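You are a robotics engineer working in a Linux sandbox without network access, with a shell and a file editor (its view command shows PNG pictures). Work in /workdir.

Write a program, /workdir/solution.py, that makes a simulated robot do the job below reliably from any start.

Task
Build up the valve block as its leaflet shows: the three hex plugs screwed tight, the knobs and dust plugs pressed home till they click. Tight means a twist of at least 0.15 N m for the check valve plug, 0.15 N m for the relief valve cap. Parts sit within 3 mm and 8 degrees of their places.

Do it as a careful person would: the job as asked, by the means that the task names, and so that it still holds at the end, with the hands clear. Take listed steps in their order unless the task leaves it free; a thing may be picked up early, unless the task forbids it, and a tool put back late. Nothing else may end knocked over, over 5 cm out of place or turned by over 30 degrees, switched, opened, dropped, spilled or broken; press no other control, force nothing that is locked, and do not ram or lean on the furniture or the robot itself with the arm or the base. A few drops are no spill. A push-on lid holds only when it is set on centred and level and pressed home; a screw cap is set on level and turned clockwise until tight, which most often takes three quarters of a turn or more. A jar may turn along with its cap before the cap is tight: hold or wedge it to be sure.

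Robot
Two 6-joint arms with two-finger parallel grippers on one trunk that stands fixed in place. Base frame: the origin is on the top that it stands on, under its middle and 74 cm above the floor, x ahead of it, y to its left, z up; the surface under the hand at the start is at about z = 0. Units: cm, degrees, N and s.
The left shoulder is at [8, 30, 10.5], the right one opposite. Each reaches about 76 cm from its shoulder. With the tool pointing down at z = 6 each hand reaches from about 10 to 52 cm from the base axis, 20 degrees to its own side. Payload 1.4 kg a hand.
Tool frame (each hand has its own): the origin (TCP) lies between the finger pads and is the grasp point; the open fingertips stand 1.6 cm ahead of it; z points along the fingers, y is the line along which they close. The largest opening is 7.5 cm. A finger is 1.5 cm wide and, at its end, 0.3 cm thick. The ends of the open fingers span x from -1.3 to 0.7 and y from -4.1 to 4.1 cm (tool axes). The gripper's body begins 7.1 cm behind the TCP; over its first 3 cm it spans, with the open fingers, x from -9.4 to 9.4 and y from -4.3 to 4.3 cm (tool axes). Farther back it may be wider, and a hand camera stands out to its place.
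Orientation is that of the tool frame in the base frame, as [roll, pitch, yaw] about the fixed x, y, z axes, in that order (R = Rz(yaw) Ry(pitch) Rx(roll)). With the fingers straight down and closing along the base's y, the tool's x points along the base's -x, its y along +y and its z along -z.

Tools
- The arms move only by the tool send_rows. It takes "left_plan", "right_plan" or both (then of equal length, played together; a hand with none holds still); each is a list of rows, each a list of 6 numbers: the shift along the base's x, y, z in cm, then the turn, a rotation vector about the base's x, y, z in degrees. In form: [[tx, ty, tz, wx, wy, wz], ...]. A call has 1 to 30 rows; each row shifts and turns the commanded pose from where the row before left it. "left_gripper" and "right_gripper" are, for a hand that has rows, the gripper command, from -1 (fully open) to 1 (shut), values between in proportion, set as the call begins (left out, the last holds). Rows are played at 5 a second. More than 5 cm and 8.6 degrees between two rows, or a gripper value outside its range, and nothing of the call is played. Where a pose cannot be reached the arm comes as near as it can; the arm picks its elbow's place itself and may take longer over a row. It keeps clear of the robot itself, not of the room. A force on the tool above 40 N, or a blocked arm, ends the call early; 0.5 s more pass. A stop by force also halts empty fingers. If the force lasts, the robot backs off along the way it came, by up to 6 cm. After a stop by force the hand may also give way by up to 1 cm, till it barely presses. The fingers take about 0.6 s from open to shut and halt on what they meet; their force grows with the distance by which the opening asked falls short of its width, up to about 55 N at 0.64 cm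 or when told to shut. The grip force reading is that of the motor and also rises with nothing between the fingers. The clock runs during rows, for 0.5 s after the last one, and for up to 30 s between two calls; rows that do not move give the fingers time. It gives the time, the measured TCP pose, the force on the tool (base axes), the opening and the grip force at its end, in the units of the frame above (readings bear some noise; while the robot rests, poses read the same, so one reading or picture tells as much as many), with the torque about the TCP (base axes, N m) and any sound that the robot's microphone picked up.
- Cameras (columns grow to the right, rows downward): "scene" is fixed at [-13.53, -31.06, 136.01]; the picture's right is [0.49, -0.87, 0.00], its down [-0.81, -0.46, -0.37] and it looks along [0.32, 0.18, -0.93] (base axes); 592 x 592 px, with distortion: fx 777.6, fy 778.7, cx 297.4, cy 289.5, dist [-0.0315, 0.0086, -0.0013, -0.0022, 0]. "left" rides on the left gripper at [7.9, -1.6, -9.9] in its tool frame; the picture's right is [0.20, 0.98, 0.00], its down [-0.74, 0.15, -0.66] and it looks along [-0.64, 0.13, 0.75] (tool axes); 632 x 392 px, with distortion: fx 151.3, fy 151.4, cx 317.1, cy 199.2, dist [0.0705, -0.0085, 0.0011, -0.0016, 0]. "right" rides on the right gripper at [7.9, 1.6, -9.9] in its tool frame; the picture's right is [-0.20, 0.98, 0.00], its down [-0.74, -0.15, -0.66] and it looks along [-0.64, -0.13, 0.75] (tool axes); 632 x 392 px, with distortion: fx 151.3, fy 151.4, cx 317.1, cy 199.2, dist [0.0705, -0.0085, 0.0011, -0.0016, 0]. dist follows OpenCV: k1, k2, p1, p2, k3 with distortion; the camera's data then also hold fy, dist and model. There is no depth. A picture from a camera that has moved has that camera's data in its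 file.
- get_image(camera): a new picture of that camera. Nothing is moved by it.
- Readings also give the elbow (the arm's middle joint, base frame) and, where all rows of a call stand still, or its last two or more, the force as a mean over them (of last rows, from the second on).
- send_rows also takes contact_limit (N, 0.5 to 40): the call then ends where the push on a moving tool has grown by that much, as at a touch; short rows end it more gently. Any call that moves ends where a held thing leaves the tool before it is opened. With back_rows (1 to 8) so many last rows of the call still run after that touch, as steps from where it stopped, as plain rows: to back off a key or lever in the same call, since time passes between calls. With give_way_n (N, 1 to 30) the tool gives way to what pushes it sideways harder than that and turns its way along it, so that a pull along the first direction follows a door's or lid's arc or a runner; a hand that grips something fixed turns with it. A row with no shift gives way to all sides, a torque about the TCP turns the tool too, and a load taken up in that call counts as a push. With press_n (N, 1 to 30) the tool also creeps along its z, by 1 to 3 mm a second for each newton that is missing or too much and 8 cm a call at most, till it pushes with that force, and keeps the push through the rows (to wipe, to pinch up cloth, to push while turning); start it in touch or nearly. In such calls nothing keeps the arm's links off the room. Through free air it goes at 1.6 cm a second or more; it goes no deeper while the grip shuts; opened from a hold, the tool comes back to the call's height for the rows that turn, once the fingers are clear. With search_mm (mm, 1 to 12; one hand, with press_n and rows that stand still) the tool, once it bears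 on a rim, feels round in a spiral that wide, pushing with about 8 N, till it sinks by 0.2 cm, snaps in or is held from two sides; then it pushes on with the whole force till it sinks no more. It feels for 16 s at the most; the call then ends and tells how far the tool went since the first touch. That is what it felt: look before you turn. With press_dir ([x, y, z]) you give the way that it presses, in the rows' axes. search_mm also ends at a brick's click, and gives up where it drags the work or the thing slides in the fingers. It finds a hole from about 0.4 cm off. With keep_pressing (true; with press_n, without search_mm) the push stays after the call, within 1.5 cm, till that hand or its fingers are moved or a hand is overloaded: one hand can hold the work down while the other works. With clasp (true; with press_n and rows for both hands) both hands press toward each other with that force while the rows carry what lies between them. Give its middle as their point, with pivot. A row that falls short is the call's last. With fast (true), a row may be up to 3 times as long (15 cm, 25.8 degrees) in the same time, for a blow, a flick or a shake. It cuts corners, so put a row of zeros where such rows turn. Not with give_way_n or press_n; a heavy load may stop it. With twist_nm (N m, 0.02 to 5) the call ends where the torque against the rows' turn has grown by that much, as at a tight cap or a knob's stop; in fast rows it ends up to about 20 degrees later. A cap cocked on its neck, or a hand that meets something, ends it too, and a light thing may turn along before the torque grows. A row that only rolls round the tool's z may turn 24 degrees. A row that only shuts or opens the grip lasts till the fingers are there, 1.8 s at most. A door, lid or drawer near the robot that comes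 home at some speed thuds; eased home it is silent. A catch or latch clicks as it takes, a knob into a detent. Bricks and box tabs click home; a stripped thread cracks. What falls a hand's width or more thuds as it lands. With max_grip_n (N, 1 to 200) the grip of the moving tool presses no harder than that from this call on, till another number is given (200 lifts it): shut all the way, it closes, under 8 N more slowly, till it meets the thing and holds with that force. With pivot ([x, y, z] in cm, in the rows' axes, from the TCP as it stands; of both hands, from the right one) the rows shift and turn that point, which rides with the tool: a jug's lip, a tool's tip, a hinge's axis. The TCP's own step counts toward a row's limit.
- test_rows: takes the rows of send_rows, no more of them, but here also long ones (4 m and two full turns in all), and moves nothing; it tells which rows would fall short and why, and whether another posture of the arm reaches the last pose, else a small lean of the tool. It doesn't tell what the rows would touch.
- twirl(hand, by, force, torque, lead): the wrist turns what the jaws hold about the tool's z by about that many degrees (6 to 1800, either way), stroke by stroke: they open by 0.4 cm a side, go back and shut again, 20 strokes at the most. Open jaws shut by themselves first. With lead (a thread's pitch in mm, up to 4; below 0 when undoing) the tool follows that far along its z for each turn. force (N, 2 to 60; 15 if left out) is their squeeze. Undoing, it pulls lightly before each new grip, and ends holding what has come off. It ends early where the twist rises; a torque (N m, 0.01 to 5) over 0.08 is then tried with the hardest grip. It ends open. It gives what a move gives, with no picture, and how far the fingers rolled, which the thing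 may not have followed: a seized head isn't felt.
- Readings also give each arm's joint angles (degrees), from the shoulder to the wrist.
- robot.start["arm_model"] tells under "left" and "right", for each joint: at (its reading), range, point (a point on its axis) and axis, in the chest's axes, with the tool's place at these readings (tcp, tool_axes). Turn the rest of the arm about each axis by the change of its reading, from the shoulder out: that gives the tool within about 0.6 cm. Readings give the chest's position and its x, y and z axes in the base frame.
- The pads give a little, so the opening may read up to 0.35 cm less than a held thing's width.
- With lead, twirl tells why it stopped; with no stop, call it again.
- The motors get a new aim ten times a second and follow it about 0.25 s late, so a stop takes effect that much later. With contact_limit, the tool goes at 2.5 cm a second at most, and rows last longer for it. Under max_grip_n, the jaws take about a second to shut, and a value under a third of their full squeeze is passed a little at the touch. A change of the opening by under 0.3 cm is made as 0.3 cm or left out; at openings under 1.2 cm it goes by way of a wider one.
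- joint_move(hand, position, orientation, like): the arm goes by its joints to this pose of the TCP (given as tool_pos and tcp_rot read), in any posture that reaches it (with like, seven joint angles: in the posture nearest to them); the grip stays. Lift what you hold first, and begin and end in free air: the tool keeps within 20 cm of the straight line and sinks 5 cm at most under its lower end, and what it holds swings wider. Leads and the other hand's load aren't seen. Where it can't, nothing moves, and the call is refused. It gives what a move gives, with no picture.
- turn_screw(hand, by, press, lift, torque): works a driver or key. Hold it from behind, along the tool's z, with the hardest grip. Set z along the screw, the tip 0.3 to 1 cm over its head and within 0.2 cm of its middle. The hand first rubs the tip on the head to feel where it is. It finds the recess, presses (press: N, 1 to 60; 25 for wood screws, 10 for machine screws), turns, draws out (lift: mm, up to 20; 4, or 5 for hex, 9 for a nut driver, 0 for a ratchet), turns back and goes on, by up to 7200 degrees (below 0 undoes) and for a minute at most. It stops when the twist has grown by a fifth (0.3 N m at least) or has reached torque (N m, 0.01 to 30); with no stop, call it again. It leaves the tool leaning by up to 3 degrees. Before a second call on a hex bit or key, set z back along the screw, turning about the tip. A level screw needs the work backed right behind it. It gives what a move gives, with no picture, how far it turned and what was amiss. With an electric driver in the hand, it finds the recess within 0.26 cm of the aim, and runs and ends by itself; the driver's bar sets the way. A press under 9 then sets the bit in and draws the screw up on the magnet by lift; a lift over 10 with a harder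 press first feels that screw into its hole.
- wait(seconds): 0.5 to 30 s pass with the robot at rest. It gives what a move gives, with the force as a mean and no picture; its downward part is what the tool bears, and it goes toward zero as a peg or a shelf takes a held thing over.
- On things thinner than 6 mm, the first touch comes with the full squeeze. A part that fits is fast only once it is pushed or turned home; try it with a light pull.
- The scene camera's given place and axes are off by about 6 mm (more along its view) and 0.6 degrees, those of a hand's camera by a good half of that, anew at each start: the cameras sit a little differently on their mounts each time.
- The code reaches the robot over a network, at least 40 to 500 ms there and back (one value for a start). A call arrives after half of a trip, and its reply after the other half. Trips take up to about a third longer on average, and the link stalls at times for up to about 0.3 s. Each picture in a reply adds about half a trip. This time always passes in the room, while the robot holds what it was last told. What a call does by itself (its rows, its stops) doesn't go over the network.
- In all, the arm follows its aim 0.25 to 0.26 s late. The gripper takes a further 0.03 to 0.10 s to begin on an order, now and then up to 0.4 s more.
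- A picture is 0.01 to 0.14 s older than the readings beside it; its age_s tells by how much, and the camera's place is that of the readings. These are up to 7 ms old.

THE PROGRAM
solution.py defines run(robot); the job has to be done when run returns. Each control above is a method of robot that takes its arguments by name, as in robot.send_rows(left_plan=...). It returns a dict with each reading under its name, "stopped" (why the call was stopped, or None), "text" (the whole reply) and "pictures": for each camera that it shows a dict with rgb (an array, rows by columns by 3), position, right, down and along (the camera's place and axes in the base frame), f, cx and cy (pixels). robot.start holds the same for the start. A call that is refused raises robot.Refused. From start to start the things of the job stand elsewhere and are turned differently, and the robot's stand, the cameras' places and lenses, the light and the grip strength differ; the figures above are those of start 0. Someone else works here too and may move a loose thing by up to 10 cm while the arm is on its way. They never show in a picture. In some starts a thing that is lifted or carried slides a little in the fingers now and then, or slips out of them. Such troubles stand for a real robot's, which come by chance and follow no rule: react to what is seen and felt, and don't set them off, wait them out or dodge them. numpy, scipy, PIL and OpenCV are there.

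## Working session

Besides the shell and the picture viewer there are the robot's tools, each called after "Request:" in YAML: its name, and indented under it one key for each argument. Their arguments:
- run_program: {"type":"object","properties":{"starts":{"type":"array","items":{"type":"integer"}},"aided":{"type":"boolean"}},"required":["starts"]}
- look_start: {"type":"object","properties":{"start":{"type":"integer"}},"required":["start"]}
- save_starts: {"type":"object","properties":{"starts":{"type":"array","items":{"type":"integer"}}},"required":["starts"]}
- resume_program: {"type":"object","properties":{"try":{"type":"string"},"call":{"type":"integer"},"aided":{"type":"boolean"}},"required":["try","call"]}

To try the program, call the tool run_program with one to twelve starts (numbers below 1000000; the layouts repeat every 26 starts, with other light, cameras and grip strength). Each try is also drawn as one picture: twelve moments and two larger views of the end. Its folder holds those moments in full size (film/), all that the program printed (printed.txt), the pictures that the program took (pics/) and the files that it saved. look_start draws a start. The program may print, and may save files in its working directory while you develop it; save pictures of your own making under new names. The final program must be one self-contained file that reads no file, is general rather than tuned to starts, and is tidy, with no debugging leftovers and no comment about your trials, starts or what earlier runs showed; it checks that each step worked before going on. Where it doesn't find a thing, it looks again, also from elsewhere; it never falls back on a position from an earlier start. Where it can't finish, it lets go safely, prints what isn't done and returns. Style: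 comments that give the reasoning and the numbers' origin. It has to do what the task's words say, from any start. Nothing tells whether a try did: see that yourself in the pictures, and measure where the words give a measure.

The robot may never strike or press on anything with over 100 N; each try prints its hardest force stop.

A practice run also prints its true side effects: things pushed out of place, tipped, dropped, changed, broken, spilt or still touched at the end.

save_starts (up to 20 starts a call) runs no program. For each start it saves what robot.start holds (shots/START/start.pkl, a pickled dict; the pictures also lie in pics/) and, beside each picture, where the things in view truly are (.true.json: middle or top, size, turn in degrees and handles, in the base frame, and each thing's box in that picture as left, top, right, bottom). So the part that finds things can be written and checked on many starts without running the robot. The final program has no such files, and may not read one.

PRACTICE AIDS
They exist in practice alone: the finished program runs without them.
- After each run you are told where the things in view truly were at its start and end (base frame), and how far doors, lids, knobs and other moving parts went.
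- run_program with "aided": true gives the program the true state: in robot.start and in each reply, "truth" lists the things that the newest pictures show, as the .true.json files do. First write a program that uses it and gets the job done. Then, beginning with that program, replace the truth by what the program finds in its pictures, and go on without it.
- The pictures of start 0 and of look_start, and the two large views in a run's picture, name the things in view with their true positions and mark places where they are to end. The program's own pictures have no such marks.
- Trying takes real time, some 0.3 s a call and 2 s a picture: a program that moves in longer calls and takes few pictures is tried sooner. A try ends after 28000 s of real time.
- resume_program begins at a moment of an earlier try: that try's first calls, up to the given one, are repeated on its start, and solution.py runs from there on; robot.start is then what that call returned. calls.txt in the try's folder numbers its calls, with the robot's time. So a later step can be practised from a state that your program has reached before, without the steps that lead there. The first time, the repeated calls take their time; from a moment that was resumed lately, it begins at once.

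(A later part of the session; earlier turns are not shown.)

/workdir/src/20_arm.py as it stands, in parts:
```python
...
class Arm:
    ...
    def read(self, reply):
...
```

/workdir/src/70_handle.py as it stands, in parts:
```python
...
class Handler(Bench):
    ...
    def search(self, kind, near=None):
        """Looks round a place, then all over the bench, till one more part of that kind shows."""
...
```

```bash
cd /workdir && cut -c1-210 runs/027_start3/notes.txt | grep -v SNAP
```

```text
[62 p28 129s] block [26.1  -0.23  6.5 ] able ['right', 'left'] cpu 16
[62 p28 129s]     <valve spool [38.68 26.59  4.45] t0 g2.8 m0.51>
[62 p28 129s]     <check valve o-ring [20.65 30.74  2.88] t0 g4.4 m0.66>
[62 p28 129s]     <valve spool [ 36.74 -26.44   4.45] t0 g1.4 m0.23>
[62 p28 129s]     <check valve o-ring [ 19.17 -31.77   2.88] t0 g3.7 m0.59>
[62 p28 129s]     <relief valve o-ring [ 30.64 -32.29   2.88] t0 g5.3 m0.69>
[62 p28 129s]     <relief valve cap [ 37.48 -30.89   3.4 ] t0 g10.3 m0.78>
[62 p28 129s]     <check valve plug [ 34.41 -12.35   1.35] t0 g6.9 m0.65>
[62 p28 129s]     <check spring [ 40.58 -38.26   1.  ] t0 g4.6 m0.85>
[62 p28 129s]     <spool knob [32.01 24.39  3.05] t0 g4.4 m0.84>
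[62 p28 129s]     <relief spring [46.79 27.16  1.35] t0 g5.4 m0.68>
[62 p28 129s]     <check valve plug [ 24.18 -40.52   1.35] t0 g6.3 m0.56>
[62 p28 129s]     <blue dust plug [15.67  7.34  1.15] t0 g4.5 m0.78>
[62 p28 129s]     <red dust plug [14.33 20.23  1.15] t0 g4.4 m0.76>
[62 p28 129s]     <spool knob [12.65 -4.72  1.25] t0 g4.0 m0.80>
[62 p28 129s]     <check spring [13.15 30.51  1.  ] t0 g3.6 m0.70>
[62 p28 129s]     <return spring [40.88 12.58  1.1 ] t0 g3.2 m0.76>
[62 p28 129s]     <return spring [33.54  6.47  1.1 ] t0 g2.4 m0.65>
[62 p28 129s]     <relief poppet [25.57 22.53  2.7 ] t0 g2.3 m0.43>
[62 p28 129s]     <steel ball [ 48.37 -26.34   0.95] t0 g1.1 m0.49>
[62 p28 129s]     <steel ball [33.07 29.43  2.75] t0 g0.9 m0.37>
[62 p28 129s] FIT [relief poppet +0.0] cpu 16
[62 p28 129s]   plan_grip <relief poppet [25.57 22.53  2.7 ] t0 g2.3 m0.43> [relief poppet +0.0] -> grip(left tilt 0 op 3.6 direct True q [ 18.   2. 122.  56.  90.  -2.]) | 
[65 p29 145s]   recheck <relief poppet [25.57 22.53  2.7 ] t0 g2.3 m0.43> pic29 -> <relief poppet [25.61 22.61  2.7 ] t0 g2.5 m0.47> | truth-belief [ 0.09 -0.11 -0.  ] tilt 0
[65 p29 145s]   plan_grip <relief poppet [25.61 22.61  2.7 ] t0 g2.5 m0.47> [relief poppet +0.0] grip(left tilt 0 op 3.6 direct True q [ 18.   2. 122.  56.  90.  -2.]) -> grip(left tilt 0 op 3.6 direct True q [
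[71 p30 154s]   in_hand left pic30 -> <relief poppet [-0.07  0.    1.78] t180 g3.0 m0.76> | shift [-0.08  0.   -0.  ]
[71 p30 154s]   take grip(left tilt 0 op 3.6 direct True q [ 18.   2. 122.  56.  90.  -2.]) <relief poppet [25.61 22.61  2.7 ] t0 g2.5 m0.47> -> None | pic30 w 2.18 truth-belief(tool) [-0.07  0.06 -0.05] tilt 0
[74 p31 160s]   hover left [relief poppet +0.0] ->  [ 0.07 -0.06  0.01] | pic31 w 2.18 truth-belief(tool) [ 0.19 -0.08  0.01] tilt 1
[83 p31 173s]     height -1.08 [23.75 -0.29  5.42] [-0.9, 0.3, 0.7] 
[83 p31 173s]   lower left [relief poppet +0.0] -> [ 0.07 -0.06  0.01] | 
[86 p32 177s]   fit [relief poppet +0.0] -> None | pic32 truth [-0.1  -0.07  0.  ] tilt 0
[86 p32 177s] FIT [steel ball +6.6] cpu 17
[86 p32 177s]   plan_grip <steel ball [33.07 29.43  2.75] t0 g0.9 m0.37> [steel ball +6.6] -> grip(left tilt 0 op 3.2 direct True q [  3.  15. 108.  57.  90. -17.]) | 
[88 p33 181s]   recheck <steel ball [33.07 29.43  2.75] t0 g0.9 m0.37> pic33 -> <steel ball [32.93 29.43  2.75] t0 g0.9 m0.39> | truth-belief [0.17 0.07 0.05] tilt 0
[88 p33 181s]   plan_grip <steel ball [32.93 29.43  2.75] t0 g0.9 m0.39> [steel ball +6.6] grip(left tilt 0 op 3.2 direct True q [  3.  15. 108.  57.  90. -17.]) -> grip(left tilt 0 op 3.2 direct True q [  3.  
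[95 p34 192s]   in_hand left pic34 -> <steel ball [-0.12  0.    1.27] t180 g0.8 m0.45> | shift [-0.06  0.   -0.  ]
[95 p34 192s]   take grip(left tilt 0 op 3.2 direct True q [  3.  15. 109.  57.  90. -17.]) <steel ball [32.93 29.43  2.75] t0 g0.9 m0.39> -> None | pic34 w 1.76 truth-belief(tool) [-0.14  0.06  0.03] tilt 9
[98 p35 197s]   hover left [steel ball +6.6] ->  [ 0.09 -0.05  0.01] | pic35 w 1.76 truth-belief(tool) [ 0.17 -0.11  0.06] tilt 9
[104 p35 206s]     height -0.37 [23.73  6.33  6.13] [0.7, -0.3, 1.2] 
[104 p35 206s]   lower left [steel ball +6.6] -> [ 0.09 -0.05  0.01] | 
[107 p36 209s]   fit [steel ball +6.6] -> None | pic36 truth [-0.1   0.03  0.  ] tilt 9
[107 p36 209s] FIT [steel ball -6.6] cpu 19
[107 p36 209s]   plan_grip <steel ball [ 48.37 -26.34   0.95] t0 g1.1 m0.49> [steel ball -6.6] -> grip(right tilt 0 op 3.2 direct True q [-1. 37. 79. 63. 90. 69.]) | 
[110 p37 218s]   recheck <steel ball [ 48.37 -26.34   0.95] t0 g1.1 m0.49> pic37 -> <steel ball [ 48.69 -25.96   0.95] t0 g1.1 m0.44> | truth-belief [ 0.21 -0.34  0.05] tilt 0
[110 p37 218s]   plan_grip <steel ball [ 48.69 -25.96   0.95] t0 g1.1 m0.44> [steel ball -6.6] grip(right tilt 0 op 3.2 direct True q [-1. 37. 79. 63. 90. 69.]) -> grip(right tilt 0 op 3.2 direct True q [-0. 38
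[117 p38 228s]   in_hand right pic38 -> <steel ball [-0.37  0.    1.15] t180 g0.8 m0.48> | shift [-0.36  0.   -0.  ]
[117 p38 228s]   take grip(right tilt 0 op 3.2 direct True q [-0. 38. 78. 64. 90. 70.]) <steel ball [ 48.69 -25.96   0.95] t0 g1.1 m0.44> -> None | pic38 w 1.76 truth-belief(tool) [-0.1   0.13  0.12] tilt 1
[120 p39 237s]   hover right [steel ball -6.6] ->  [ 0.09  0.11 -0.07] | pic39 w 1.76 truth-belief(tool) [-0.02  0.17  0.22] tilt 2
[124 p39 243s]     height -0.69 [23.73 -6.79  5.81] [-0.4, 0.4, -0.4] 
[124 p39 243s]   lower right [steel ball -6.6] -> [ 0.09  0.11 -0.07] | 
[127 p40 247s]   fit [steel ball -6.6] -> None | pic40 truth [-0.2   0.03  0.  ] tilt 5
[127 p40 247s] FIT [relief spring +0.0] cpu 20
[127 p40 247s]   plan_grip <relief spring [46.79 27.16  1.35] t0 g5.4 m0.68> [relief spring +0.0] -> grip(left tilt 0 op 3.5 direct True q [-1. 45. 65. 71. 90. 39.]) | 
[130 p41 253s]   recheck <relief spring [46.79 27.16  1.35] t0 g5.4 m0.68> pic41 -> <relief spring [46.99 27.26  1.35] t0 g5.2 m0.67> | truth-belief [ 0.11 -0.16  0.05] tilt 0
[130 p41 253s]   plan_grip <relief spring [46.99 27.26  1.35] t0 g5.2 m0.67> [relief spring +0.0] grip(left tilt 0 op 3.5 direct True q [-1. 45. 65. 71. 90. 39.]) -> grip(left tilt 0 op 3.5 direct True q [-1. 4
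[137 p42 264s]   in_hand left pic42 -> <relief spring [-0.15 -0.    1.92] t180 g4.1 m0.64> | shift [-0.2 -0.  -0. ]
[137 p42 264s]   take grip(left tilt 0 op 3.5 direct True q [-1. 45. 64. 71. 90. 39.]) <relief spring [46.99 27.26  1.35] t0 g5.2 m0.67> -> None | pic42 w 2.13 truth-belief(tool) [ 0.17 -0.12 -0.05] tilt 0
[141 p43 276s]   hover left [relief spring +0.0] ->  [ 0.02 -0.08 -0.03] | pic43 w 2.13 truth-belief(tool) [ 0.19 -0.14 -0.02] tilt 1
[144 p43 280s]     height -1.82 [23.67 -0.14  4.68] [0.2, 0.4, 1.2] 
[144 p43 280s]   lower left [relief spring +0.0] -> [ 0.02 -0.08 -0.03] | 
[147 p44 284s]   fit [relief spring +0.0] -> None | pic44 truth [-0.2   0.03 -0.  ] tilt 0
[147 p44 284s] FIT [check spring +6.6] cpu 23
[149 p44 284s]   plan_grip <check spring [13.15 30.51  1.  ] t0 g3.6 m0.70> [check spring +6.6] -> grip(left tilt 24 op 3.1 direct True q [-32.  -3. 141.  65.  83.  17.]) | 
[151 p45 290s]   recheck <check spring [13.15 30.51  1.  ] t0 g3.6 m0.70> pic45 -> <check spring [13.11 30.41  1.  ] t0 g3.7 m0.72> | truth-belief [ 0.29  0.09 -0.  ] tilt 0
[152 p45 290s]   plan_grip <check spring [13.11 30.41  1.  ] t0 g3.7 m0.72> [check spring +6.6] grip(left tilt 24 op 3.1 direct True q [-32.  -3. 141.  65.  83.  17.]) -> grip(left tilt 24 op 3.1 direct True q 
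[159 p46 301s]   in_hand left pic46 -> <check spring [-0.44 -0.    1.99] t156 g1.9 m0.59> | shift [-0.07 -0.   -0.03]
[159 p46 301s]   take grip(left tilt 24 op 3.1 direct True q [-31.  -3. 141.  65.  83.  17.]) <check spring [13.11 30.41  1.  ] t0 g3.7 m0.72> -> None | pic46 w 1.67 truth-belief(tool) [-0.12 -0.14 -0.1 ] tilt 
[162 p47 307s]   hover left [check spring +6.6] ->  [ 0.3  -0.1  -0.04] | pic47 w 1.67 truth-belief(tool) [ 0.36  0.09 -0.27] tilt 1
[166 p47 313s]     height -0.9 [23.57  6.36  5.6 ] [0.5, 0.3, 5.5] 
[171 p47 321s]     height -1.41 [23.93  6.43  5.09] [-0.8, -0.4, 0.7] 
[171 p47 321s]   lower left [check spring +6.6] -> [ 0.3  -0.1  -0.04] | 
[174 p48 324s]   fit [check spring +6.6] -> None | pic48 truth [-0.1   0.13  0.  ] tilt 5
[174 p48 324s] FIT [check spring -6.6] cpu 24
[174 p48 324s]   plan_grip <check spring [ 40.58 -38.26   1.  ] t0 g4.6 m0.85> [check spring -6.6] -> grip(right tilt 0 op 3.1 direct True q [-14.  28.  92.  60.  90.  -4.]) | 
[177 p49 331s]   recheck <check spring [ 40.58 -38.26   1.  ] t0 g4.6 m0.85> pic49 -> <check spring [ 40.58 -38.26   1.  ] t0 g4.6 m0.84> | truth-belief [ 0.12  0.06 -0.  ] tilt 0
[177 p49 331s]   plan_grip <check spring [ 40.58 -38.26   1.  ] t0 g4.6 m0.84> [check spring -6.6] grip(right tilt 0 op 3.1 direct True q [-14.  28.  92.  60.  90.  -4.]) -> grip(right tilt 0 op 3.1 direct True
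[183 p50 341s]   in_hand right pic50 -> <check spring [-0.06 -0.    2.11] t180 g3.3 m0.74> | shift [-0.06 -0.    0.  ]
[183 p50 341s]   take grip(right tilt 0 op 3.1 direct True q [-14.  28.  92.  60.  90.  -4.]) <check spring [ 40.58 -38.26   1.  ] t0 g4.6 m0.84> -> None | pic50 w 1.74 truth-belief(tool) [-0.14  0.04  0.07] ti
[186 p51 348s]   hover right [check spring -6.6] ->  [0.09 0.12 0.02] | pic51 w 1.74 truth-belief(tool) [ 0.15  0.13 -0.05] tilt 1
[195 p51 361s]     height -1.44 [23.78 -6.8   5.06] [0.2, -0.4, 1.4] 
[195 p51 361s]   lower right [check spring -6.6] -> [0.09 0.12 0.02] | 
[198 p52 364s]   fit [check spring -6.6] -> None | pic52 truth [-0.1   0.13  0.  ] tilt 5
[198 p52 364s] FIT [relief valve o-ring +0.0] cpu 25
[198 p52 364s]   plan_grip <relief valve o-ring [ 30.64 -32.29   2.88] t0 g5.3 m0.69> [relief valve o-ring +0.0] -> grip(right tilt 25 op 1.8 direct True q [ 17.   1. 127.  50. 115.  -3.]) | 
[200 p53 368s]   recheck <relief valve o-ring [ 30.64 -32.29   2.88] t0 g5.3 m0.69> pic53 -> <relief valve o-ring [ 30.78 -32.49   2.88] t0 g4.2 m0.64> | truth-belief [-0.08  0.19  0.02] tilt 0
[200 p53 368s]   plan_grip <relief valve o-ring [ 30.78 -32.49   2.88] t0 g4.2 m0.64> [relief valve o-ring +0.0] grip(right tilt 25 op 1.8 direct True q [ 17.   1. 127.  50. 115.  -3.]) -> grip(right tilt 25 op
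[207 p54 378s]   in_hand right pic54 -> <relief valve o-ring [-0.31 -1.52  2.27] t155 g2.7 m0.57> | shift [-0.38 -0.24  0.11]
[207 p54 378s]   take grip(right tilt 25 op 1.8 direct True q [ 17.   1. 127.  50. 115.  -3.]) <relief valve o-ring [ 30.78 -32.49   2.88] t0 g4.2 m0.64> -> None | pic54 w 0.46 truth-belief(tool) [ 0.07  0.41 -
[210 p55 384s]   hover right [relief valve o-ring +0.0] ->  [-0.1   0.12 -0.  ] | pic55 w 0.46 truth-belief(tool) [ 0.28  0.24 -0.22] tilt 9
[215 p55 392s]     height 0.12 [23.75 -0.2   6.62] [-0.2, 3.2, 3.6] 
[215 p55 392s]   lower right [relief valve o-ring +0.0] -> [-0.1   0.12 -0.  ] | 
[218 p56 395s]   fit [relief valve o-ring +0.0] -> None | pic56 truth [-0.2  -0.07  0.02] tilt 4
[218 p56 395s] FIT [check valve o-ring +6.6] cpu 26
[219 p56 395s]   plan_grip <check valve o-ring [20.65 30.74  2.88] t0 g4.4 m0.66> [check valve o-ring +6.6] -> grip(left tilt 25 op 1.8 direct True q [ 20.  -4. 133.  60. 113.  22.]) | 
[222 p57 402s]   recheck <check valve o-ring [20.65 30.74  2.88] t0 g4.4 m0.66> pic57 -> <check valve o-ring [20.65 31.    2.88] t0 g3.6 m0.67> | truth-belief [ 0.15 -0.3   0.02] tilt 0
[223 p57 402s]   plan_grip <check valve o-ring [20.65 31.    2.88] t0 g3.6 m0.67> [check valve o-ring +6.6] grip(left tilt 25 op 1.8 direct True q [ 20.  -4. 133.  60. 113.  22.]) -> grip(left tilt 25 op 1.8 di
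[230 p58 413s]   in_hand left pic58 -> <check valve o-ring [-0.2   1.18  2.21] t155 g1.7 m0.44> | shift [-0.15  0.11  0.05]
[230 p58 413s]   take grip(left tilt 25 op 1.8 direct True q [ 20.  -4. 133.  60. 113.  21.]) <check valve o-ring [20.65 31.    2.88] t0 g3.6 m0.67> -> None | pic58 w 0.51 truth-belief(tool) [-0.07 -0.28  0.06]
[233 p59 420s]   hover left [check valve o-ring +6.6] ->  [-0.04 -0.   -0.03] | pic59 w 0.51 truth-belief(tool) [ 0.19 -0.23 -0.08] tilt 0
[236 p59 424s]     height -0.01 [23.66  6.49  6.49] [-0.6, -1.0, 5.7] 
[236 p59 424s]   lower left [check valve o-ring +6.6] -> [-0.04 -0.   -0.03] | 
[239 p60 427s]   fit [check valve o-ring +6.6] -> None | pic60 truth [-0.1   0.13 -0.08] tilt 2
[239 p60 427s] FIT [check valve o-ring -6.6] cpu 27
[240 p60 427s]   plan_grip <check valve o-ring [ 19.17 -31.77   2.88] t0 g3.7 m0.59> [check valve o-ring -6.6] -> grip(right tilt 25 op 1.8 direct True q [ 19. -10. 138.  65. 112.  31.]) | 
[243 p61 435s]   recheck <check valve o-ring [ 19.17 -31.77   2.88] t0 g3.7 m0.59> pic61 -> <check valve o-ring [ 19.1  -32.23   2.88] t0 g3.6 m0.65> | truth-belief [0.1  0.43 0.02] tilt 0
[244 p61 435s]   plan_grip <check valve o-ring [ 19.1  -32.23   2.88] t0 g3.6 m0.65> [check valve o-ring -6.6] grip(right tilt 25 op 1.8 direct True q [ 19. -10. 138.  65. 112.  31.]) -> grip(right tilt 25 op 1
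[251 p62 446s]   in_hand right pic62 -> <check valve o-ring [-0.2  -1.14  2.15] t155 g1.4 m0.37> | shift [-0.19 -0.05  0.03]
[251 p62 446s]   take grip(right tilt 25 op 1.8 direct True q [ 18. -11. 138.  65. 112.  30.]) <check valve o-ring [ 19.1  -32.23   2.88] t0 g3.6 m0.65> -> None | pic62 w 0.48 truth-belief(tool) [0.01 0.31 0.04
[254 p63 453s]   hover right [check valve o-ring -6.6] ->  [-0.02  0.05  0.05] | pic63 w 0.48 truth-belief(tool) [ 0.12  0.17 -0.03] tilt 2
[258 p63 459s]     height 0.07 [23.67 -6.94  6.57] [-1.5, 0.6, 4.3] 
[258 p63 459s]   lower right [check valve o-ring -6.6] -> [-0.02  0.05  0.05] | 
[261 p64 462s]   fit [check valve o-ring -6.6] -> None | pic64 truth [-0.1   0.03 -0.08] tilt 0
[261 p64 462s] FIT [relief valve cap +0.0] cpu 27
[261 p64 462s]   plan_grip <relief valve cap [ 37.48 -30.89   3.4 ] t0 g10.3 m0.78> [relief valve cap +0.0] -> grip(right tilt 0 op 4.6 direct True q [ -3.  18. 100.  62.  90.   7.]) | 
[263 p65 469s]   recheck <relief valve cap [ 37.48 -30.89   3.4 ] t0 g10.3 m0.78> pic65 -> <relief valve cap [ 37.48 -30.97   3.4 ] t0 g9.8 m0.74> | 
[263 p65 469s]   plan_grip <relief valve cap [ 37.48 -30.97   3.4 ] t0 g9.8 m0.74> [relief valve cap +0.0] grip(right tilt 0 op 4.6 direct True q [ -3.  18. 100.  62.  90.   7.]) -> grip(right tilt 0 op 4.6 dir
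[270 p66 480s]   in_hand right pic66 -> <relief valve cap [-0.1   0.    2.15] t180 g7.6 m0.68> | shift [-0.16  0.   -0.  ]
[270 p66 480s]   take grip(right tilt 0 op 4.6 direct True q [ -3.  18. 100.  62.  90.   7.]) <relief valve cap [ 37.48 -30.97   3.4 ] t0 g9.8 m0.74> -> None | pic66 w 3.34 
[273 p67 487s]   hover right [relief valve cap +0.0] ->  [ 0.05  0.1  -0.07] | pic67 w 3.34 
[277 p67 493s]     height -0.46 [23.63 -0.36  6.04] [1.7, 3.0, 4.1] 
[281 p67 499s]     height -0.82 [23.7  -0.25  5.68] [1.3, 1.3, 5.4] 
[281 p67 499s]   lower right [relief valve cap +0.0] -> [ 0.05  0.1  -0.07] | 
[284 p68 502s]   fit [relief valve cap +0.0] -> None | pic68 no truth
[356 p69 694s]   is_tight right -> True | (0.37, 2.99)
[359 p70 698s]   tighten [relief valve cap +0.0] -> 1080 | pic70 no truth
[359 p70 698s] FIT [check valve plug +6.6] cpu 30
[359 p70 698s]   plan_grip <check valve plug [ 34.41 -12.35   1.35] t0 g6.9 m0.65> [check valve plug +6.6] -> grip(right tilt 0 op 4.2 direct True q [32. 24. 97. 59. 90.  2.]) | 
[361 p71 702s]   recheck <check valve plug [ 34.41 -12.35   1.35] t0 g6.9 m0.65> pic71 -> <check valve plug [ 34.45 -12.49   1.35] t0 g7.8 m0.71> | truth-belief [0.05 0.09 0.05] tilt 0
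[361 p71 702s]   plan_grip <check valve plug [ 34.45 -12.49   1.35] t0 g7.8 m0.71> [check valve plug +6.6] grip(right tilt 0 op 4.2 direct True q [32. 24. 97. 59. 90.  2.]) -> grip(right tilt 0 op 4.2 direct Tr
[369 p72 714s]   in_hand right pic72 -> <check valve plug [ 0.1  -0.    2.17] t180 g5.7 m0.59> | shift [ 0.14 -0.    0.  ]
[369 p72 714s]   take grip(right tilt 0 op 4.2 direct True q [32. 24. 97. 59. 90.  2.]) <check valve plug [ 34.45 -12.49   1.35] t0 g7.8 m0.71> -> None | pic72 w 2.93 truth-belief(tool) [-0.23  0.06  0.1 ] tilt
[372 p73 720s]   hover right [check valve plug +6.6] ->  [-0.03  0.07 -0.16] | pic73 w 2.93 truth-belief(tool) [-0.07  0.14  0.15] tilt 1
[377 p73 727s]     height -0.69 [23.66  6.35  5.81] [0.7, 3.4, 1.2] 
[377 p73 727s]   lower right [check valve plug +6.6] -> [-0.03  0.07 -0.16] | 
[380 p74 730s]   fit [check valve plug +6.6] -> None | pic74 truth [-0.1   0.03  0.45] tilt 0
[458 p75 926s]   is_tight right -> False | (0.3, 2.68)
[466 p75 947s]   is_tight right -> True | (0.41, 2.68)
[469 p76 951s]   tighten [check valve plug +6.6] -> 1110 | pic76 truth [-0.1   0.03  0.05] tilt 0
[469 p76 951s] FIT [check valve plug -6.6] cpu 31
[469 p76 951s]   plan_grip <check valve plug [ 24.18 -40.52   1.35] t0 g6.3 m0.56> [check valve plug -6.6] -> grip(right tilt 0 op 4.2 direct True q [-28.  -3. 129.  54.  90. -18.]) | 
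[471 p77 958s]   recheck <check valve plug [ 24.18 -40.52   1.35] t0 g6.3 m0.56> pic77 -> <check valve plug [ 24.28 -40.44   1.35] t0 g7.0 m0.60> | truth-belief [ 0.02 -0.06  0.05] tilt 0
[471 p77 958s]   plan_grip <check valve plug [ 24.28 -40.44   1.35] t0 g7.0 m0.60> [check valve plug -6.6] grip(right tilt 0 op 4.2 direct True q [-28.  -3. 129.  54.  90. -18.]) -> grip(right tilt 0 op 4.2 dir
[478 p78 968s]   in_hand right pic78 -> <check valve plug [-0.03  0.    2.11] t180 g4.1 m0.43> | shift [0.02 0.   0.  ]
[478 p78 968s]   take grip(right tilt 0 op 4.2 direct True q [-28.  -2. 129.  54.  90. -18.]) <check valve plug [ 24.28 -40.44   1.35] t0 g7.0 m0.60> -> None | pic78 w 2.93 truth-belief(tool) [-0.07 -0.03  0.01
[481 p79 975s]   hover right [check valve plug -6.6] ->  [ 0.11  0.09 -0.03] | pic79 w 2.93 truth-belief(tool) [ 0.15  0.1  -0.07] tilt 1
[490 p79 988s]     height -0.94 [23.82 -6.67  5.56] [0.1, 1.2, 4.2] 
[490 p79 988s]   lower right [check valve plug -6.6] -> [ 0.11  0.09 -0.03] | 
[493 p80 991s]   fit [check valve plug -6.6] -> None | pic80 truth [-0.1   0.03  0.45] tilt 0
[569 p81 1197s]   is_tight right -> True | (0.41, 2.66)
[572 p82 1201s]   tighten [check valve plug -6.6] -> 1110 | pic82 no truth
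[572 p82 1201s] FIT [return spring +3.3] cpu 33
[572 p82 1201s]   plan_grip <return spring [40.88 12.58  1.1 ] t0 g3.2 m0.76> [return spring +3.3] -> grip(left tilt 0 op 2.7 direct True q [ 30.  37.  78.  65.  90. -50.]) | 
[575 p83 1211s]   recheck <return spring [40.88 12.58  1.1 ] t0 g3.2 m0.76> pic83 -> <return spring [40.98 12.88  1.1 ] t0 g3.4 m0.83> | truth-belief [ 0.02 -0.18 -0.  ] tilt 0
[575 p83 1211s]   plan_grip <return spring [40.98 12.88  1.1 ] t0 g3.4 m0.83> [return spring +3.3] grip(left tilt 0 op 2.7 direct True q [ 30.  37.  78.  65.  90. -50.]) -> grip(left tilt 0 op 2.7 direct True q
[581 p84 1220s]   in_hand left pic84 -> <return spring [-0.06  0.    1.74] t180 g1.8 m0.62> | shift [-0.06  0.   -0.  ]
[581 p84 1220s]   take grip(left tilt 0 op 2.7 direct True q [ 29.  37.  78.  65.  90. -51.]) <return spring [40.98 12.88  1.1 ] t0 g3.4 m0.83> -> None | pic84 w 1.39 truth-belief(tool) [-0.09  0.07 -0.05] tilt
[584 p85 1225s]   hover left [return spring +3.3] ->  [ 0.08 -0.06 -0.06] | pic85 w 1.39 truth-belief(tool) [ 0.1  -0.06  0.03] tilt 1
[592 p85 1237s]     height -1.05 [28.78  3.21  5.45] [3.3, -3.1, 1.0] 
[592 p85 1237s]   lower left [return spring +3.3] -> [ 0.08 -0.06 -0.06] | 
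[595 p86 1240s]   fit [return spring +3.3] -> None | pic86 truth [-0.    0.03  0.  ] tilt 0
[595 p86 1240s] FIT [return spring -3.3] cpu 35
[595 p86 1240s]   plan_grip <return spring [33.54  6.47  1.1 ] t0 g2.4 m0.65> [return spring -3.3] -> grip(left tilt 12 op 2.7 direct True q [28. 35. 85. 67. 80. 57.]) | 
[597 p87 1246s]   recheck <return spring [33.54  6.47  1.1 ] t0 g2.4 m0.65> pic87 -> <return spring [33.42  6.79  1.1 ] t0 g2.4 m0.67> | truth-belief [ 0.18 -0.09 -0.  ] tilt 0
[597 p87 1246s]   plan_grip <return spring [33.42  6.79  1.1 ] t0 g2.4 m0.67> [return spring -3.3] grip(left tilt 12 op 2.7 direct True q [28. 35. 85. 67. 80. 57.]) -> grip(left tilt 12 op 2.7 direct True q [27
[604 p88 1257s]   in_hand left pic88 -> <return spring [-0.2  -0.    1.81] t168 g1.7 m0.65> | shift [-0.1  -0.   -0.02]
[604 p88 1257s]   take grip(left tilt 12 op 2.7 direct True q [27. 35. 85. 67. 80. 57.]) <return spring [33.42  6.79  1.1 ] t0 g2.4 m0.67> -> None | pic88 w 1.34 truth-belief(tool) [-0.04 -0.15  0.01] tilt 0
[607 p89 1262s]   hover left [return spring -3.3] ->  [ 0.1  -0.06 -0.07] | pic89 w 1.34 truth-belief(tool) [0.17 0.14 0.01] tilt 0
[610 p89 1266s]     height -1.07 [28.8  -3.48  5.43] [0.8, -0.8, 1.6] 
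[610 p89 1266s]   lower left [return spring -3.3] -> [ 0.1  -0.06 -0.07] | 
[613 p90 1270s]   fit [return spring -3.3] -> None | pic90 truth [-0.2   0.03  0.  ] tilt 0
[613 p90 1270s] FIT [valve spool +3.3] cpu 36
[613 p90 1270s]   plan_grip <valve spool [38.68 26.59  4.45] t0 g2.8 m0.51> [valve spool +3.3] -> grip(left tilt 12 op 2.9 direct True q [  5.  15. 101.  53.  91.   4.]) | 
[615 p91 1274s]   recheck <valve spool [38.68 26.59  4.45] t0 g2.8 m0.51> pic91 -> <valve spool [38.7  26.59  4.45] t0 g2.2 m0.35> | truth-belief [-0.    0.01  0.05] tilt 0
[615 p91 1274s]   plan_grip <valve spool [38.7  26.59  4.45] t0 g2.2 m0.35> [valve spool +3.3] grip(left tilt 12 op 2.9 direct True q [  5.  15. 101.  53.  91.   4.]) -> grip(left tilt 12 op 2.9 direct True q [
[627 p92 1292s]   in_hand left pic92 -> <valve spool [ 0.39 -0.    2.71] t168 g1.1 m0.23> | shift [-0.06 -0.    0.01]
[627 p92 1292s]   take grip(left tilt 12 op 2.9 direct True q [  5.  15. 101.  53.  91.   4.]) <valve spool [38.7  26.59  4.45] t0 g2.2 m0.35> -> None | pic92 w 1.52 truth-belief(tool) [-0.   -0.   -0.05] tilt 
[630 p93 1297s]   hover left [valve spool +3.3] ->  [-0.01 -0.   -0.02] | pic93 w 1.52 truth-belief(tool) [ 0.13 -0.07  0.06] tilt 1
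[638 p93 1309s]     height -0.97 [28.77  3.12  5.53] [1.9, -2.2, 0.1] 
[639 p93 1311s]   lower left [valve spool +3.3] -> [-0.01 -0.   -0.02] | 
[642 p94 1315s]   fit [valve spool +3.3] -> None | pic94 truth [-0.1   0.03  0.  ] tilt 0
[642 p94 1315s] FIT [valve spool -3.3] cpu 37
[642 p94 1315s]   plan_grip <valve spool [ 36.74 -26.44   4.45] t0 g1.4 m0.23> [valve spool -3.3] -> grip(right tilt 0 op 2.9 direct True q [ 7. 16. 99. 64. 90. -3.]) | 
[645 p95 1322s]   recheck <valve spool [ 36.74 -26.44   4.45] t0 g1.4 m0.23> pic95 -> <valve spool [ 36.78 -26.47   4.45] t0 g1.7 m0.29> | truth-belief [ 0.02 -0.03  0.05] tilt 0
[645 p95 1322s]   plan_grip <valve spool [ 36.78 -26.47   4.45] t0 g1.7 m0.29> [valve spool -3.3] grip(right tilt 0 op 2.9 direct True q [ 7. 16. 99. 64. 90. -3.]) -> grip(right tilt 0 op 2.9 direct True q [ 7.
[651 p96 1331s]   in_hand right pic96 -> <valve spool [0.07 0.   2.48] t180 g0.6 m0.14> | shift [0.08 0.   0.  ]
[651 p96 1331s]   take grip(right tilt 0 op 2.9 direct True q [ 7. 16. 99. 64. 90. -3.]) <valve spool [ 36.78 -26.47   4.45] t0 g1.7 m0.29> -> None | pic96 w 1.52 truth-belief(tool) [-0.25  0.01  0.  ] tilt 1
[654 p97 1336s]   hover right [valve spool -3.3] ->  [ 0.04  0.11 -0.12] | pic97 w 1.52 truth-belief(tool) [-0.    0.2   0.04] tilt 1
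[661 p97 1346s]     height -1.25 [28.76 -3.53  5.25] [2.7, 1.9, 0.1] 
[662 p97 1348s]   lower right [valve spool -3.3] -> [ 0.04  0.11 -0.12] | 
[665 p98 1352s]   fit [valve spool -3.3] -> None | pic98 truth [-0.1   0.03  0.  ] tilt 0
[665 p98 1352s] FIT [spool knob +3.3] cpu 38
[665 p98 1352s]   plan_grip <spool knob [32.01 24.39  3.05] t0 g4.4 m0.84> [spool knob +3.3] -> grip(left tilt 12 op 4.1 direct True q [10. 26. 96. 70. 90.  0.]) | 
[668 p99 1359s]   recheck <spool knob [32.01 24.39  3.05] t0 g4.4 m0.84> pic99 -> <spool knob [31.87 24.57  3.05] t0 g4.4 m0.85> | truth-belief [ 0.23 -0.07  0.05] tilt 0
[668 p99 1359s]   plan_grip <spool knob [31.87 24.57  3.05] t0 g4.4 m0.85> [spool knob +3.3] grip(left tilt 12 op 4.1 direct True q [10. 26. 96. 70. 90.  0.]) -> grip(left tilt 12 op 4.1 direct True q [10. 26. 
[674 p100 1367s]   in_hand left pic100 -> <spool knob [-0.1  -0.    0.96] t168 g3.4 m0.84> | shift [-0.08 -0.   -0.02]
[674 p100 1367s]   take grip(left tilt 12 op 4.1 direct True q [10. 26. 97. 69. 90. -0.]) <spool knob [31.87 24.57  3.05] t0 g4.4 m0.85> -> None | pic100 w 2.64 truth-belief(tool) [-0.13 -0.01 -0.12] tilt 0
[677 p101 1373s]   hover left [spool knob +3.3] ->  [ 0.13 -0.   -0.03] | pic101 w 2.64 truth-belief(tool) [ 0.33  0.16 -0.04] tilt 1
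[681 p101 1379s]     height 2.98 [28.83  3.12  9.48] [-0.9, 0.2, -0.2] 
[681 p101 1379s]   lower left [spool knob +3.3] -> [ 0.13 -0.   -0.03] | 
[682 p101 1381s]   push  8 -> True | ([28.83, 3.21, 9.29], [-0.3, 0.9, 10.5], None, 2.64)
[683 p101 1383s]   push  14 -> True | ([28.91, 3.23, 9.2], [-0.3, 1.8, 15.8], None, 2.64)
[684 p101 1386s]     heard snap
[684 p101 1386s]   push  20 -> True | ([28.9, 3.27, 9.05], [0.2, -0.2, 22.2], 'snap', 2.64)
[685 p101 1388s]   press_home left [spool knob +3.3] -> None | 
[688 p102 1391s]   fit [spool knob +3.3] -> None | pic102 truth [-0.1   0.03  0.1 ] tilt 0
[688 p102 1391s] FIT [spool knob -3.3] cpu 38
[688 p102 1391s]   plan_grip <spool knob [12.65 -4.72  1.25] t0 g4.0 m0.80> [spool knob -3.3] -> grip(right tilt 0 op 4.1 direct True q [ 78.  11. 117.  52.  90.  -2.]) | 
[691 p103 1399s]   recheck <spool knob [12.65 -4.72  1.25] t0 g4.0 m0.80> pic103 -> <spool knob [13.05 -4.48  1.25] t0 g3.6 m0.70> | truth-belief [-0.15 -0.12  0.05] tilt 0
[691 p103 1399s]   plan_grip <spool knob [13.05 -4.48  1.25] t0 g3.6 m0.70> [spool knob -3.3] grip(right tilt 0 op 4.1 direct True q [ 78.  11. 117.  52.  90.  -2.]) -> grip(right tilt 0 op 4.1 direct True q [ 
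[697 p104 1408s]   in_hand right pic104 -> <spool knob [-0.01 -0.    1.03] t180 g2.2 m0.55> | shift [-0.02 -0.    0.  ]
[697 p104 1408s]   take grip(right tilt 0 op 4.1 direct True q [ 78.  12. 116.  52.  90.  -2.]) <spool knob [13.05 -4.48  1.25] t0 g3.6 m0.70> -> None | pic104 w 2.66 truth-belief(tool) [ 0.09 -0.06  0.  ] tilt
[700 p105 1413s]   hover right [spool knob -3.3] ->  [ 0.12  0.04 -0.12] | pic105 w 2.66 truth-belief(tool) [ 0.32  0.19 -0.21] tilt 1
[704 p105 1419s]     height 3.69 [28.71 -3.65 10.19] [1.7, 2.7, 3.8] 
[707 p105 1424s]     height 3.53 [28.96 -3.35 10.03] [1.9, 2.2, 3.0] 
[710 p105 1428s]     height 3.69 [28.59 -3.8  10.19] [2.2, 2.1, 4.6] 
[715 p105 1436s]     height 3.71 [28.71 -3.45 10.21] [1.9, 3.2, 3.8] 
[723 p105 1447s]     height 3.71 [28.81 -3.84 10.21] [1.9, 3.0, 2.7] 
[730 p105 1458s]     height 3.31 [29.09 -3.24  9.81] [2.4, 2.3, 1.2] 
[730 p105 1458s]   lower right [spool knob -3.3] -> [ 0.12  0.04 -0.12] | 
[731 p105 1459s]   push  8 -> True | ([28.91, -3.36, 9.24], [0.4, -0.6, 6.5], None, 2.66)
[732 p105 1461s]   push  14 -> True | ([28.9, -3.37, 9.13], [0.6, 0.0, 12.0], None, 2.66)
[733 p105 1463s]     heard snap
[733 p105 1463s]   push  20 -> True | ([28.88, -3.4, 8.99], [0.1, -0.7, 18.3], 'snap', 2.66)
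[734 p105 1465s]   press_home right [spool knob -3.3] -> None | 
[737 p106 1468s]   fit [spool knob -3.3] -> None | pic106 truth [-0.1   0.03  0.1 ] tilt 0
[737 p106 1468s] FIT [red dust plug +9.5] cpu 39
[738 p106 1468s]   plan_grip <red dust plug [14.33 20.23  1.15] t0 g4.4 m0.76> [red dust plug +9.5] -> grip(left tilt 0 op 3.0 direct True q [ 37. -18. 142.  56.  90.  17.]) | 
[741 p107 1475s]   recheck <red dust plug [14.33 20.23  1.15] t0 g4.4 m0.76> pic107 -> <red dust plug [14.47 20.27  1.15] t0 g4.6 m0.82> | truth-belief [ 0.03 -0.07  0.05] tilt 0
[742 p107 1475s]   plan_grip <red dust plug [14.47 20.27  1.15] t0 g4.6 m0.82> [red dust plug +9.5] grip(left tilt 0 op 3.0 direct True q [ 37. -18. 142.  56.  90.  17.]) -> grip(left tilt 0 op 3.0 direct True 
[748 p108 1484s]   in_hand left pic108 -> <red dust plug [-0.02  0.    2.06] t180 g3.0 m0.81> | shift [ 0.02  0.   -0.  ]
[748 p108 1484s]   take grip(left tilt 0 op 3.0 direct True q [ 35. -18. 142.  56.  90.  25.]) <red dust plug [14.47 20.27  1.15] t0 g4.6 m0.82> -> None | pic108 w 1.54 truth-belief(tool) [-0.09 -0.   -0.03] ti
[751 p109 1489s]   hover left [red dust plug +9.5] ->  [ 0.06 -0.05  0.01] | pic109 w 1.54 truth-belief(tool) [ 0.16  0.   -0.17] tilt 1
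[754 p109 1494s]     height -0.95 [28.81  9.26  5.55] [-0.6, 0.4, 1.1] 
[754 p109 1494s]   lower left [red dust plug +9.5] -> [ 0.06 -0.05  0.01] | 
[755 p109 1495s]   push  8 -> True | ([28.77, 9.3, 5.43], [1.4, -1.1, 9.9], None, 1.54)
[756 p109 1497s]   push  14 -> True | ([28.77, 9.3, 5.38], [0.4, 0.1, 16.2], None, 1.54)
[757 p109 1499s]     heard snap
[757 p109 1499s]   push  20 -> True | ([28.77, 9.29, 5.22], [1.2, -0.6, 21.3], 'snap', 1.54)
[758 p109 1501s]   press_home left [red dust plug +9.5] -> None | 
[761 p110 1504s]   fit [red dust plug +9.5] -> None | pic110 truth [-0.1   0.03  0.05] tilt 0
[761 p110 1504s] FIT [blue dust plug -9.5] cpu 40
[761 p110 1504s]   plan_grip <blue dust plug [15.67  7.34  1.15] t0 g4.5 m0.78> [blue dust plug -9.5] -> grip(right tilt 0 op 3.0 direct True q [78. 37. 78. 65. 90. -2.]) | 
[764 p111 1514s]   recheck <blue dust plug [15.67  7.34  1.15] t0 g4.5 m0.78> pic111 -> <blue dust plug [15.81  7.34  1.15] t0 g4.8 m0.84> | 
[764 p111 1514s]   plan_grip <blue dust plug [15.81  7.34  1.15] t0 g4.8 m0.84> [blue dust plug -9.5] grip(right tilt 0 op 3.0 direct True q [78. 37. 78. 65. 90. -2.]) -> grip(right tilt 0 op 3.0 direct True q 
[772 p112 1525s]   in_hand right pic112 -> <blue dust plug [0.05 0.   1.97] t180 g3.0 m0.80> | shift [ 0.12  0.   -0.  ]
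[772 p112 1525s]   take grip(right tilt 0 op 3.0 direct True q [77. 37. 78. 65. 90. -3.]) <blue dust plug [15.81  7.34  1.15] t0 g4.8 m0.84> -> None | pic112 w 1.54 
[775 p113 1532s]   hover right [blue dust plug -9.5] ->  [0.14 0.04 0.02] | pic113 w 1.54 
[779 p113 1539s]     height -0.83 [28.87 -9.67  5.67] [0.6, 0.6, 1.1] 
[779 p113 1539s]   lower right [blue dust plug -9.5] -> [0.14 0.04 0.02] | 
[780 p113 1540s]   push  8 -> True | ([28.74, -9.74, 5.32], [-0.7, -1.2, 7.5], None, 1.54)
[781 p113 1542s]     heard snap
[781 p113 1542s]   push  14 -> True | ([28.71, -9.77, 5.17], [-1.4, -0.6, 12.1], 'snap', 1.54)
[782 p113 1543s]   press_home right [blue dust plug -9.5] -> None | 
[785 p114 1547s]   fit [blue dust plug -9.5] -> None | pic114 no truth
```

View /workdir/runs/027_start3/film.png

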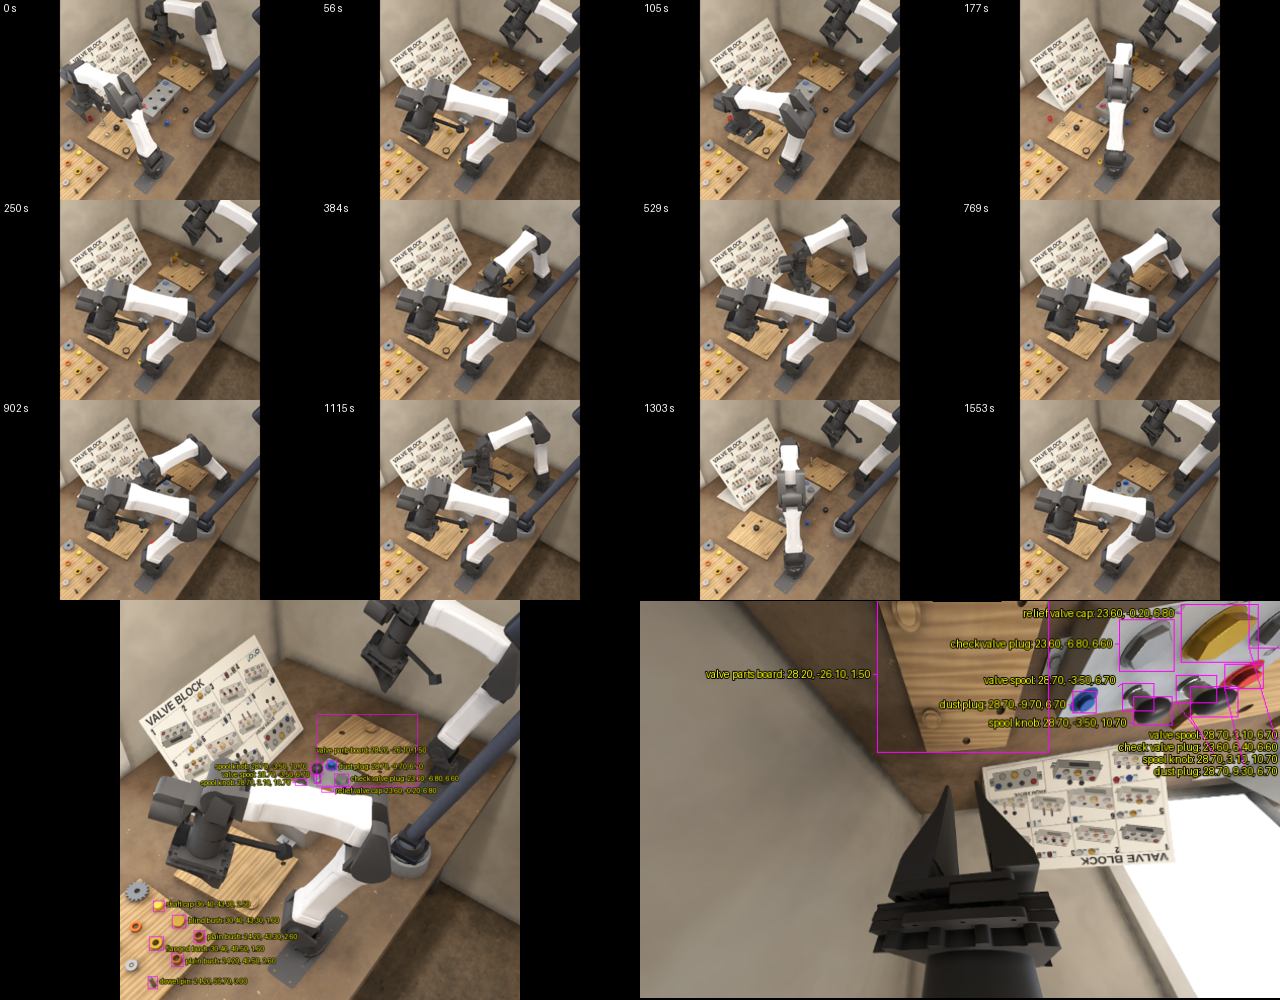

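```bash
cd /workdir
cat > dev/sum.py <<'E'
import sys,glob,re
n=int(sys.argv[1]); only=[int(x) for x in sys.argv[2:]]
for d in sorted(glob.glob(f'/workdir/runs/{n:03d}_start*'),key=lambda d:int(d.split('start')[1])):
    s=int(d.split('start')[1])
    if only and s not in only: continue
    try: L=open(d+'/notes.txt').read().split('\n')
    except Exception: print(d,'no notes'); continue
    P=open(d+'/printed.txt').read().strip().split('\n')
    print(f'== {s} (L{s%26})',' | '.join(P[-3:])[-230:])
    seat='';hs=[];out=[]
    for l in L:
        m=re.match(r'\[(\d+) p(\d+) (\d+)s\]\s+(.*)',l)
        if not m: continue
        c,p,t,x=m.groups(); o=None
        if x.startswith('FIT'):
            seat=x[4:].split(']')[0].replace('valve ','').replace('check','ck').replace('relief','rel')+']'
        elif x.startswith('height'): hs.append(x.split()[1])
        elif x.startswith('lower'):
            if len(hs)>2: o='hops '+' '.join(hs)
            hs=[]
        elif x.startswith('!!'): o=x+(' hops '+' '.join(hs) if hs else ''); hs=[]
        elif x.startswith(('STOP','SEARCH','NOTE','look_at')): o=x[:90]
        elif x.startswith('set_down'): o='set_down'
        elif x.startswith('heard') and 'snap' not in x: o=x
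        elif x.startswith('recheck'):
            m=re.search(r'truth-belief \[(.*?)\] tilt (\d+)',x); r=x.split('->')[1]
            mt=re.search(r'\] t(\d+)',r)
            if r.strip().startswith('None'): o='recheck gone '+(m.group(0) if m else '')
            elif m and (max(abs(float(v)) for v in m.group(1).split())>0.55 or ('ball' not in x and min(abs(int(m.group(2))-int(mt.group(1))),abs(180-int(m.group(2))-int(mt.group(1))) if 'spring' in x or 'ring' in x else 999)>8)): o='recheck '+r[:130]
        elif x.startswith(('take','hover')):
            m=re.search(r'w ([\d.]+) truth-belief\(tool\) \[(.*?)\] tilt (\d+)',x)
            if m and (max(abs(float(v)) for v in m.group(2).split())>0.5 or ('ball' not in seat and x.startswith('hover') and 6<int(m.group(3))<174)): o=x[:5]+' '+m.group(0)
        elif x.startswith(('fit','tighten')):
            m=re.search(r'truth \[(.*?)\] tilt (\d+)',x)
            if m:
                v=[float(v) for v in m.group(1).split()]; tl=int(m.group(2))
                if x.startswith('fit') and ('ck plug' in seat or 'cap' in seat): v[2]-=0.4
                if max(map(abs,v))>0.33 or ('ball' not in seat and 6<tl<174): o='BAD '+x[:5]+' '+m.group(0)
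            m=re.search(r'-> (\d+)',x)
            if m and not 950<int(m.group(1))<1250: o=(o or '')+' turned '+m.group(1)
        if o: out.append(f'  [{c} p{p}] {seat} '+re.sub(r'\s+',' ',o))
    lim=int(__import__('os').environ.get('LIM',14))
    print('\n'.join(out[:lim])+(f'\n  ... {len(out)-lim} more' if len(out)>lim else '')) if out else None
E
python dev/sum.py 27
```

```text
== 3 (L3) The valve block is built up. | calls 788 pics 114 cpu 41
  [210 p55] [rel o-ring +0.0] hover w 0.46 truth-belief(tool) [ 0.28 0.24 -0.22] tilt 9
  [730 p105] [spool knob -3.3] hops 3.69 3.53 3.69 3.71 3.71 3.31
```

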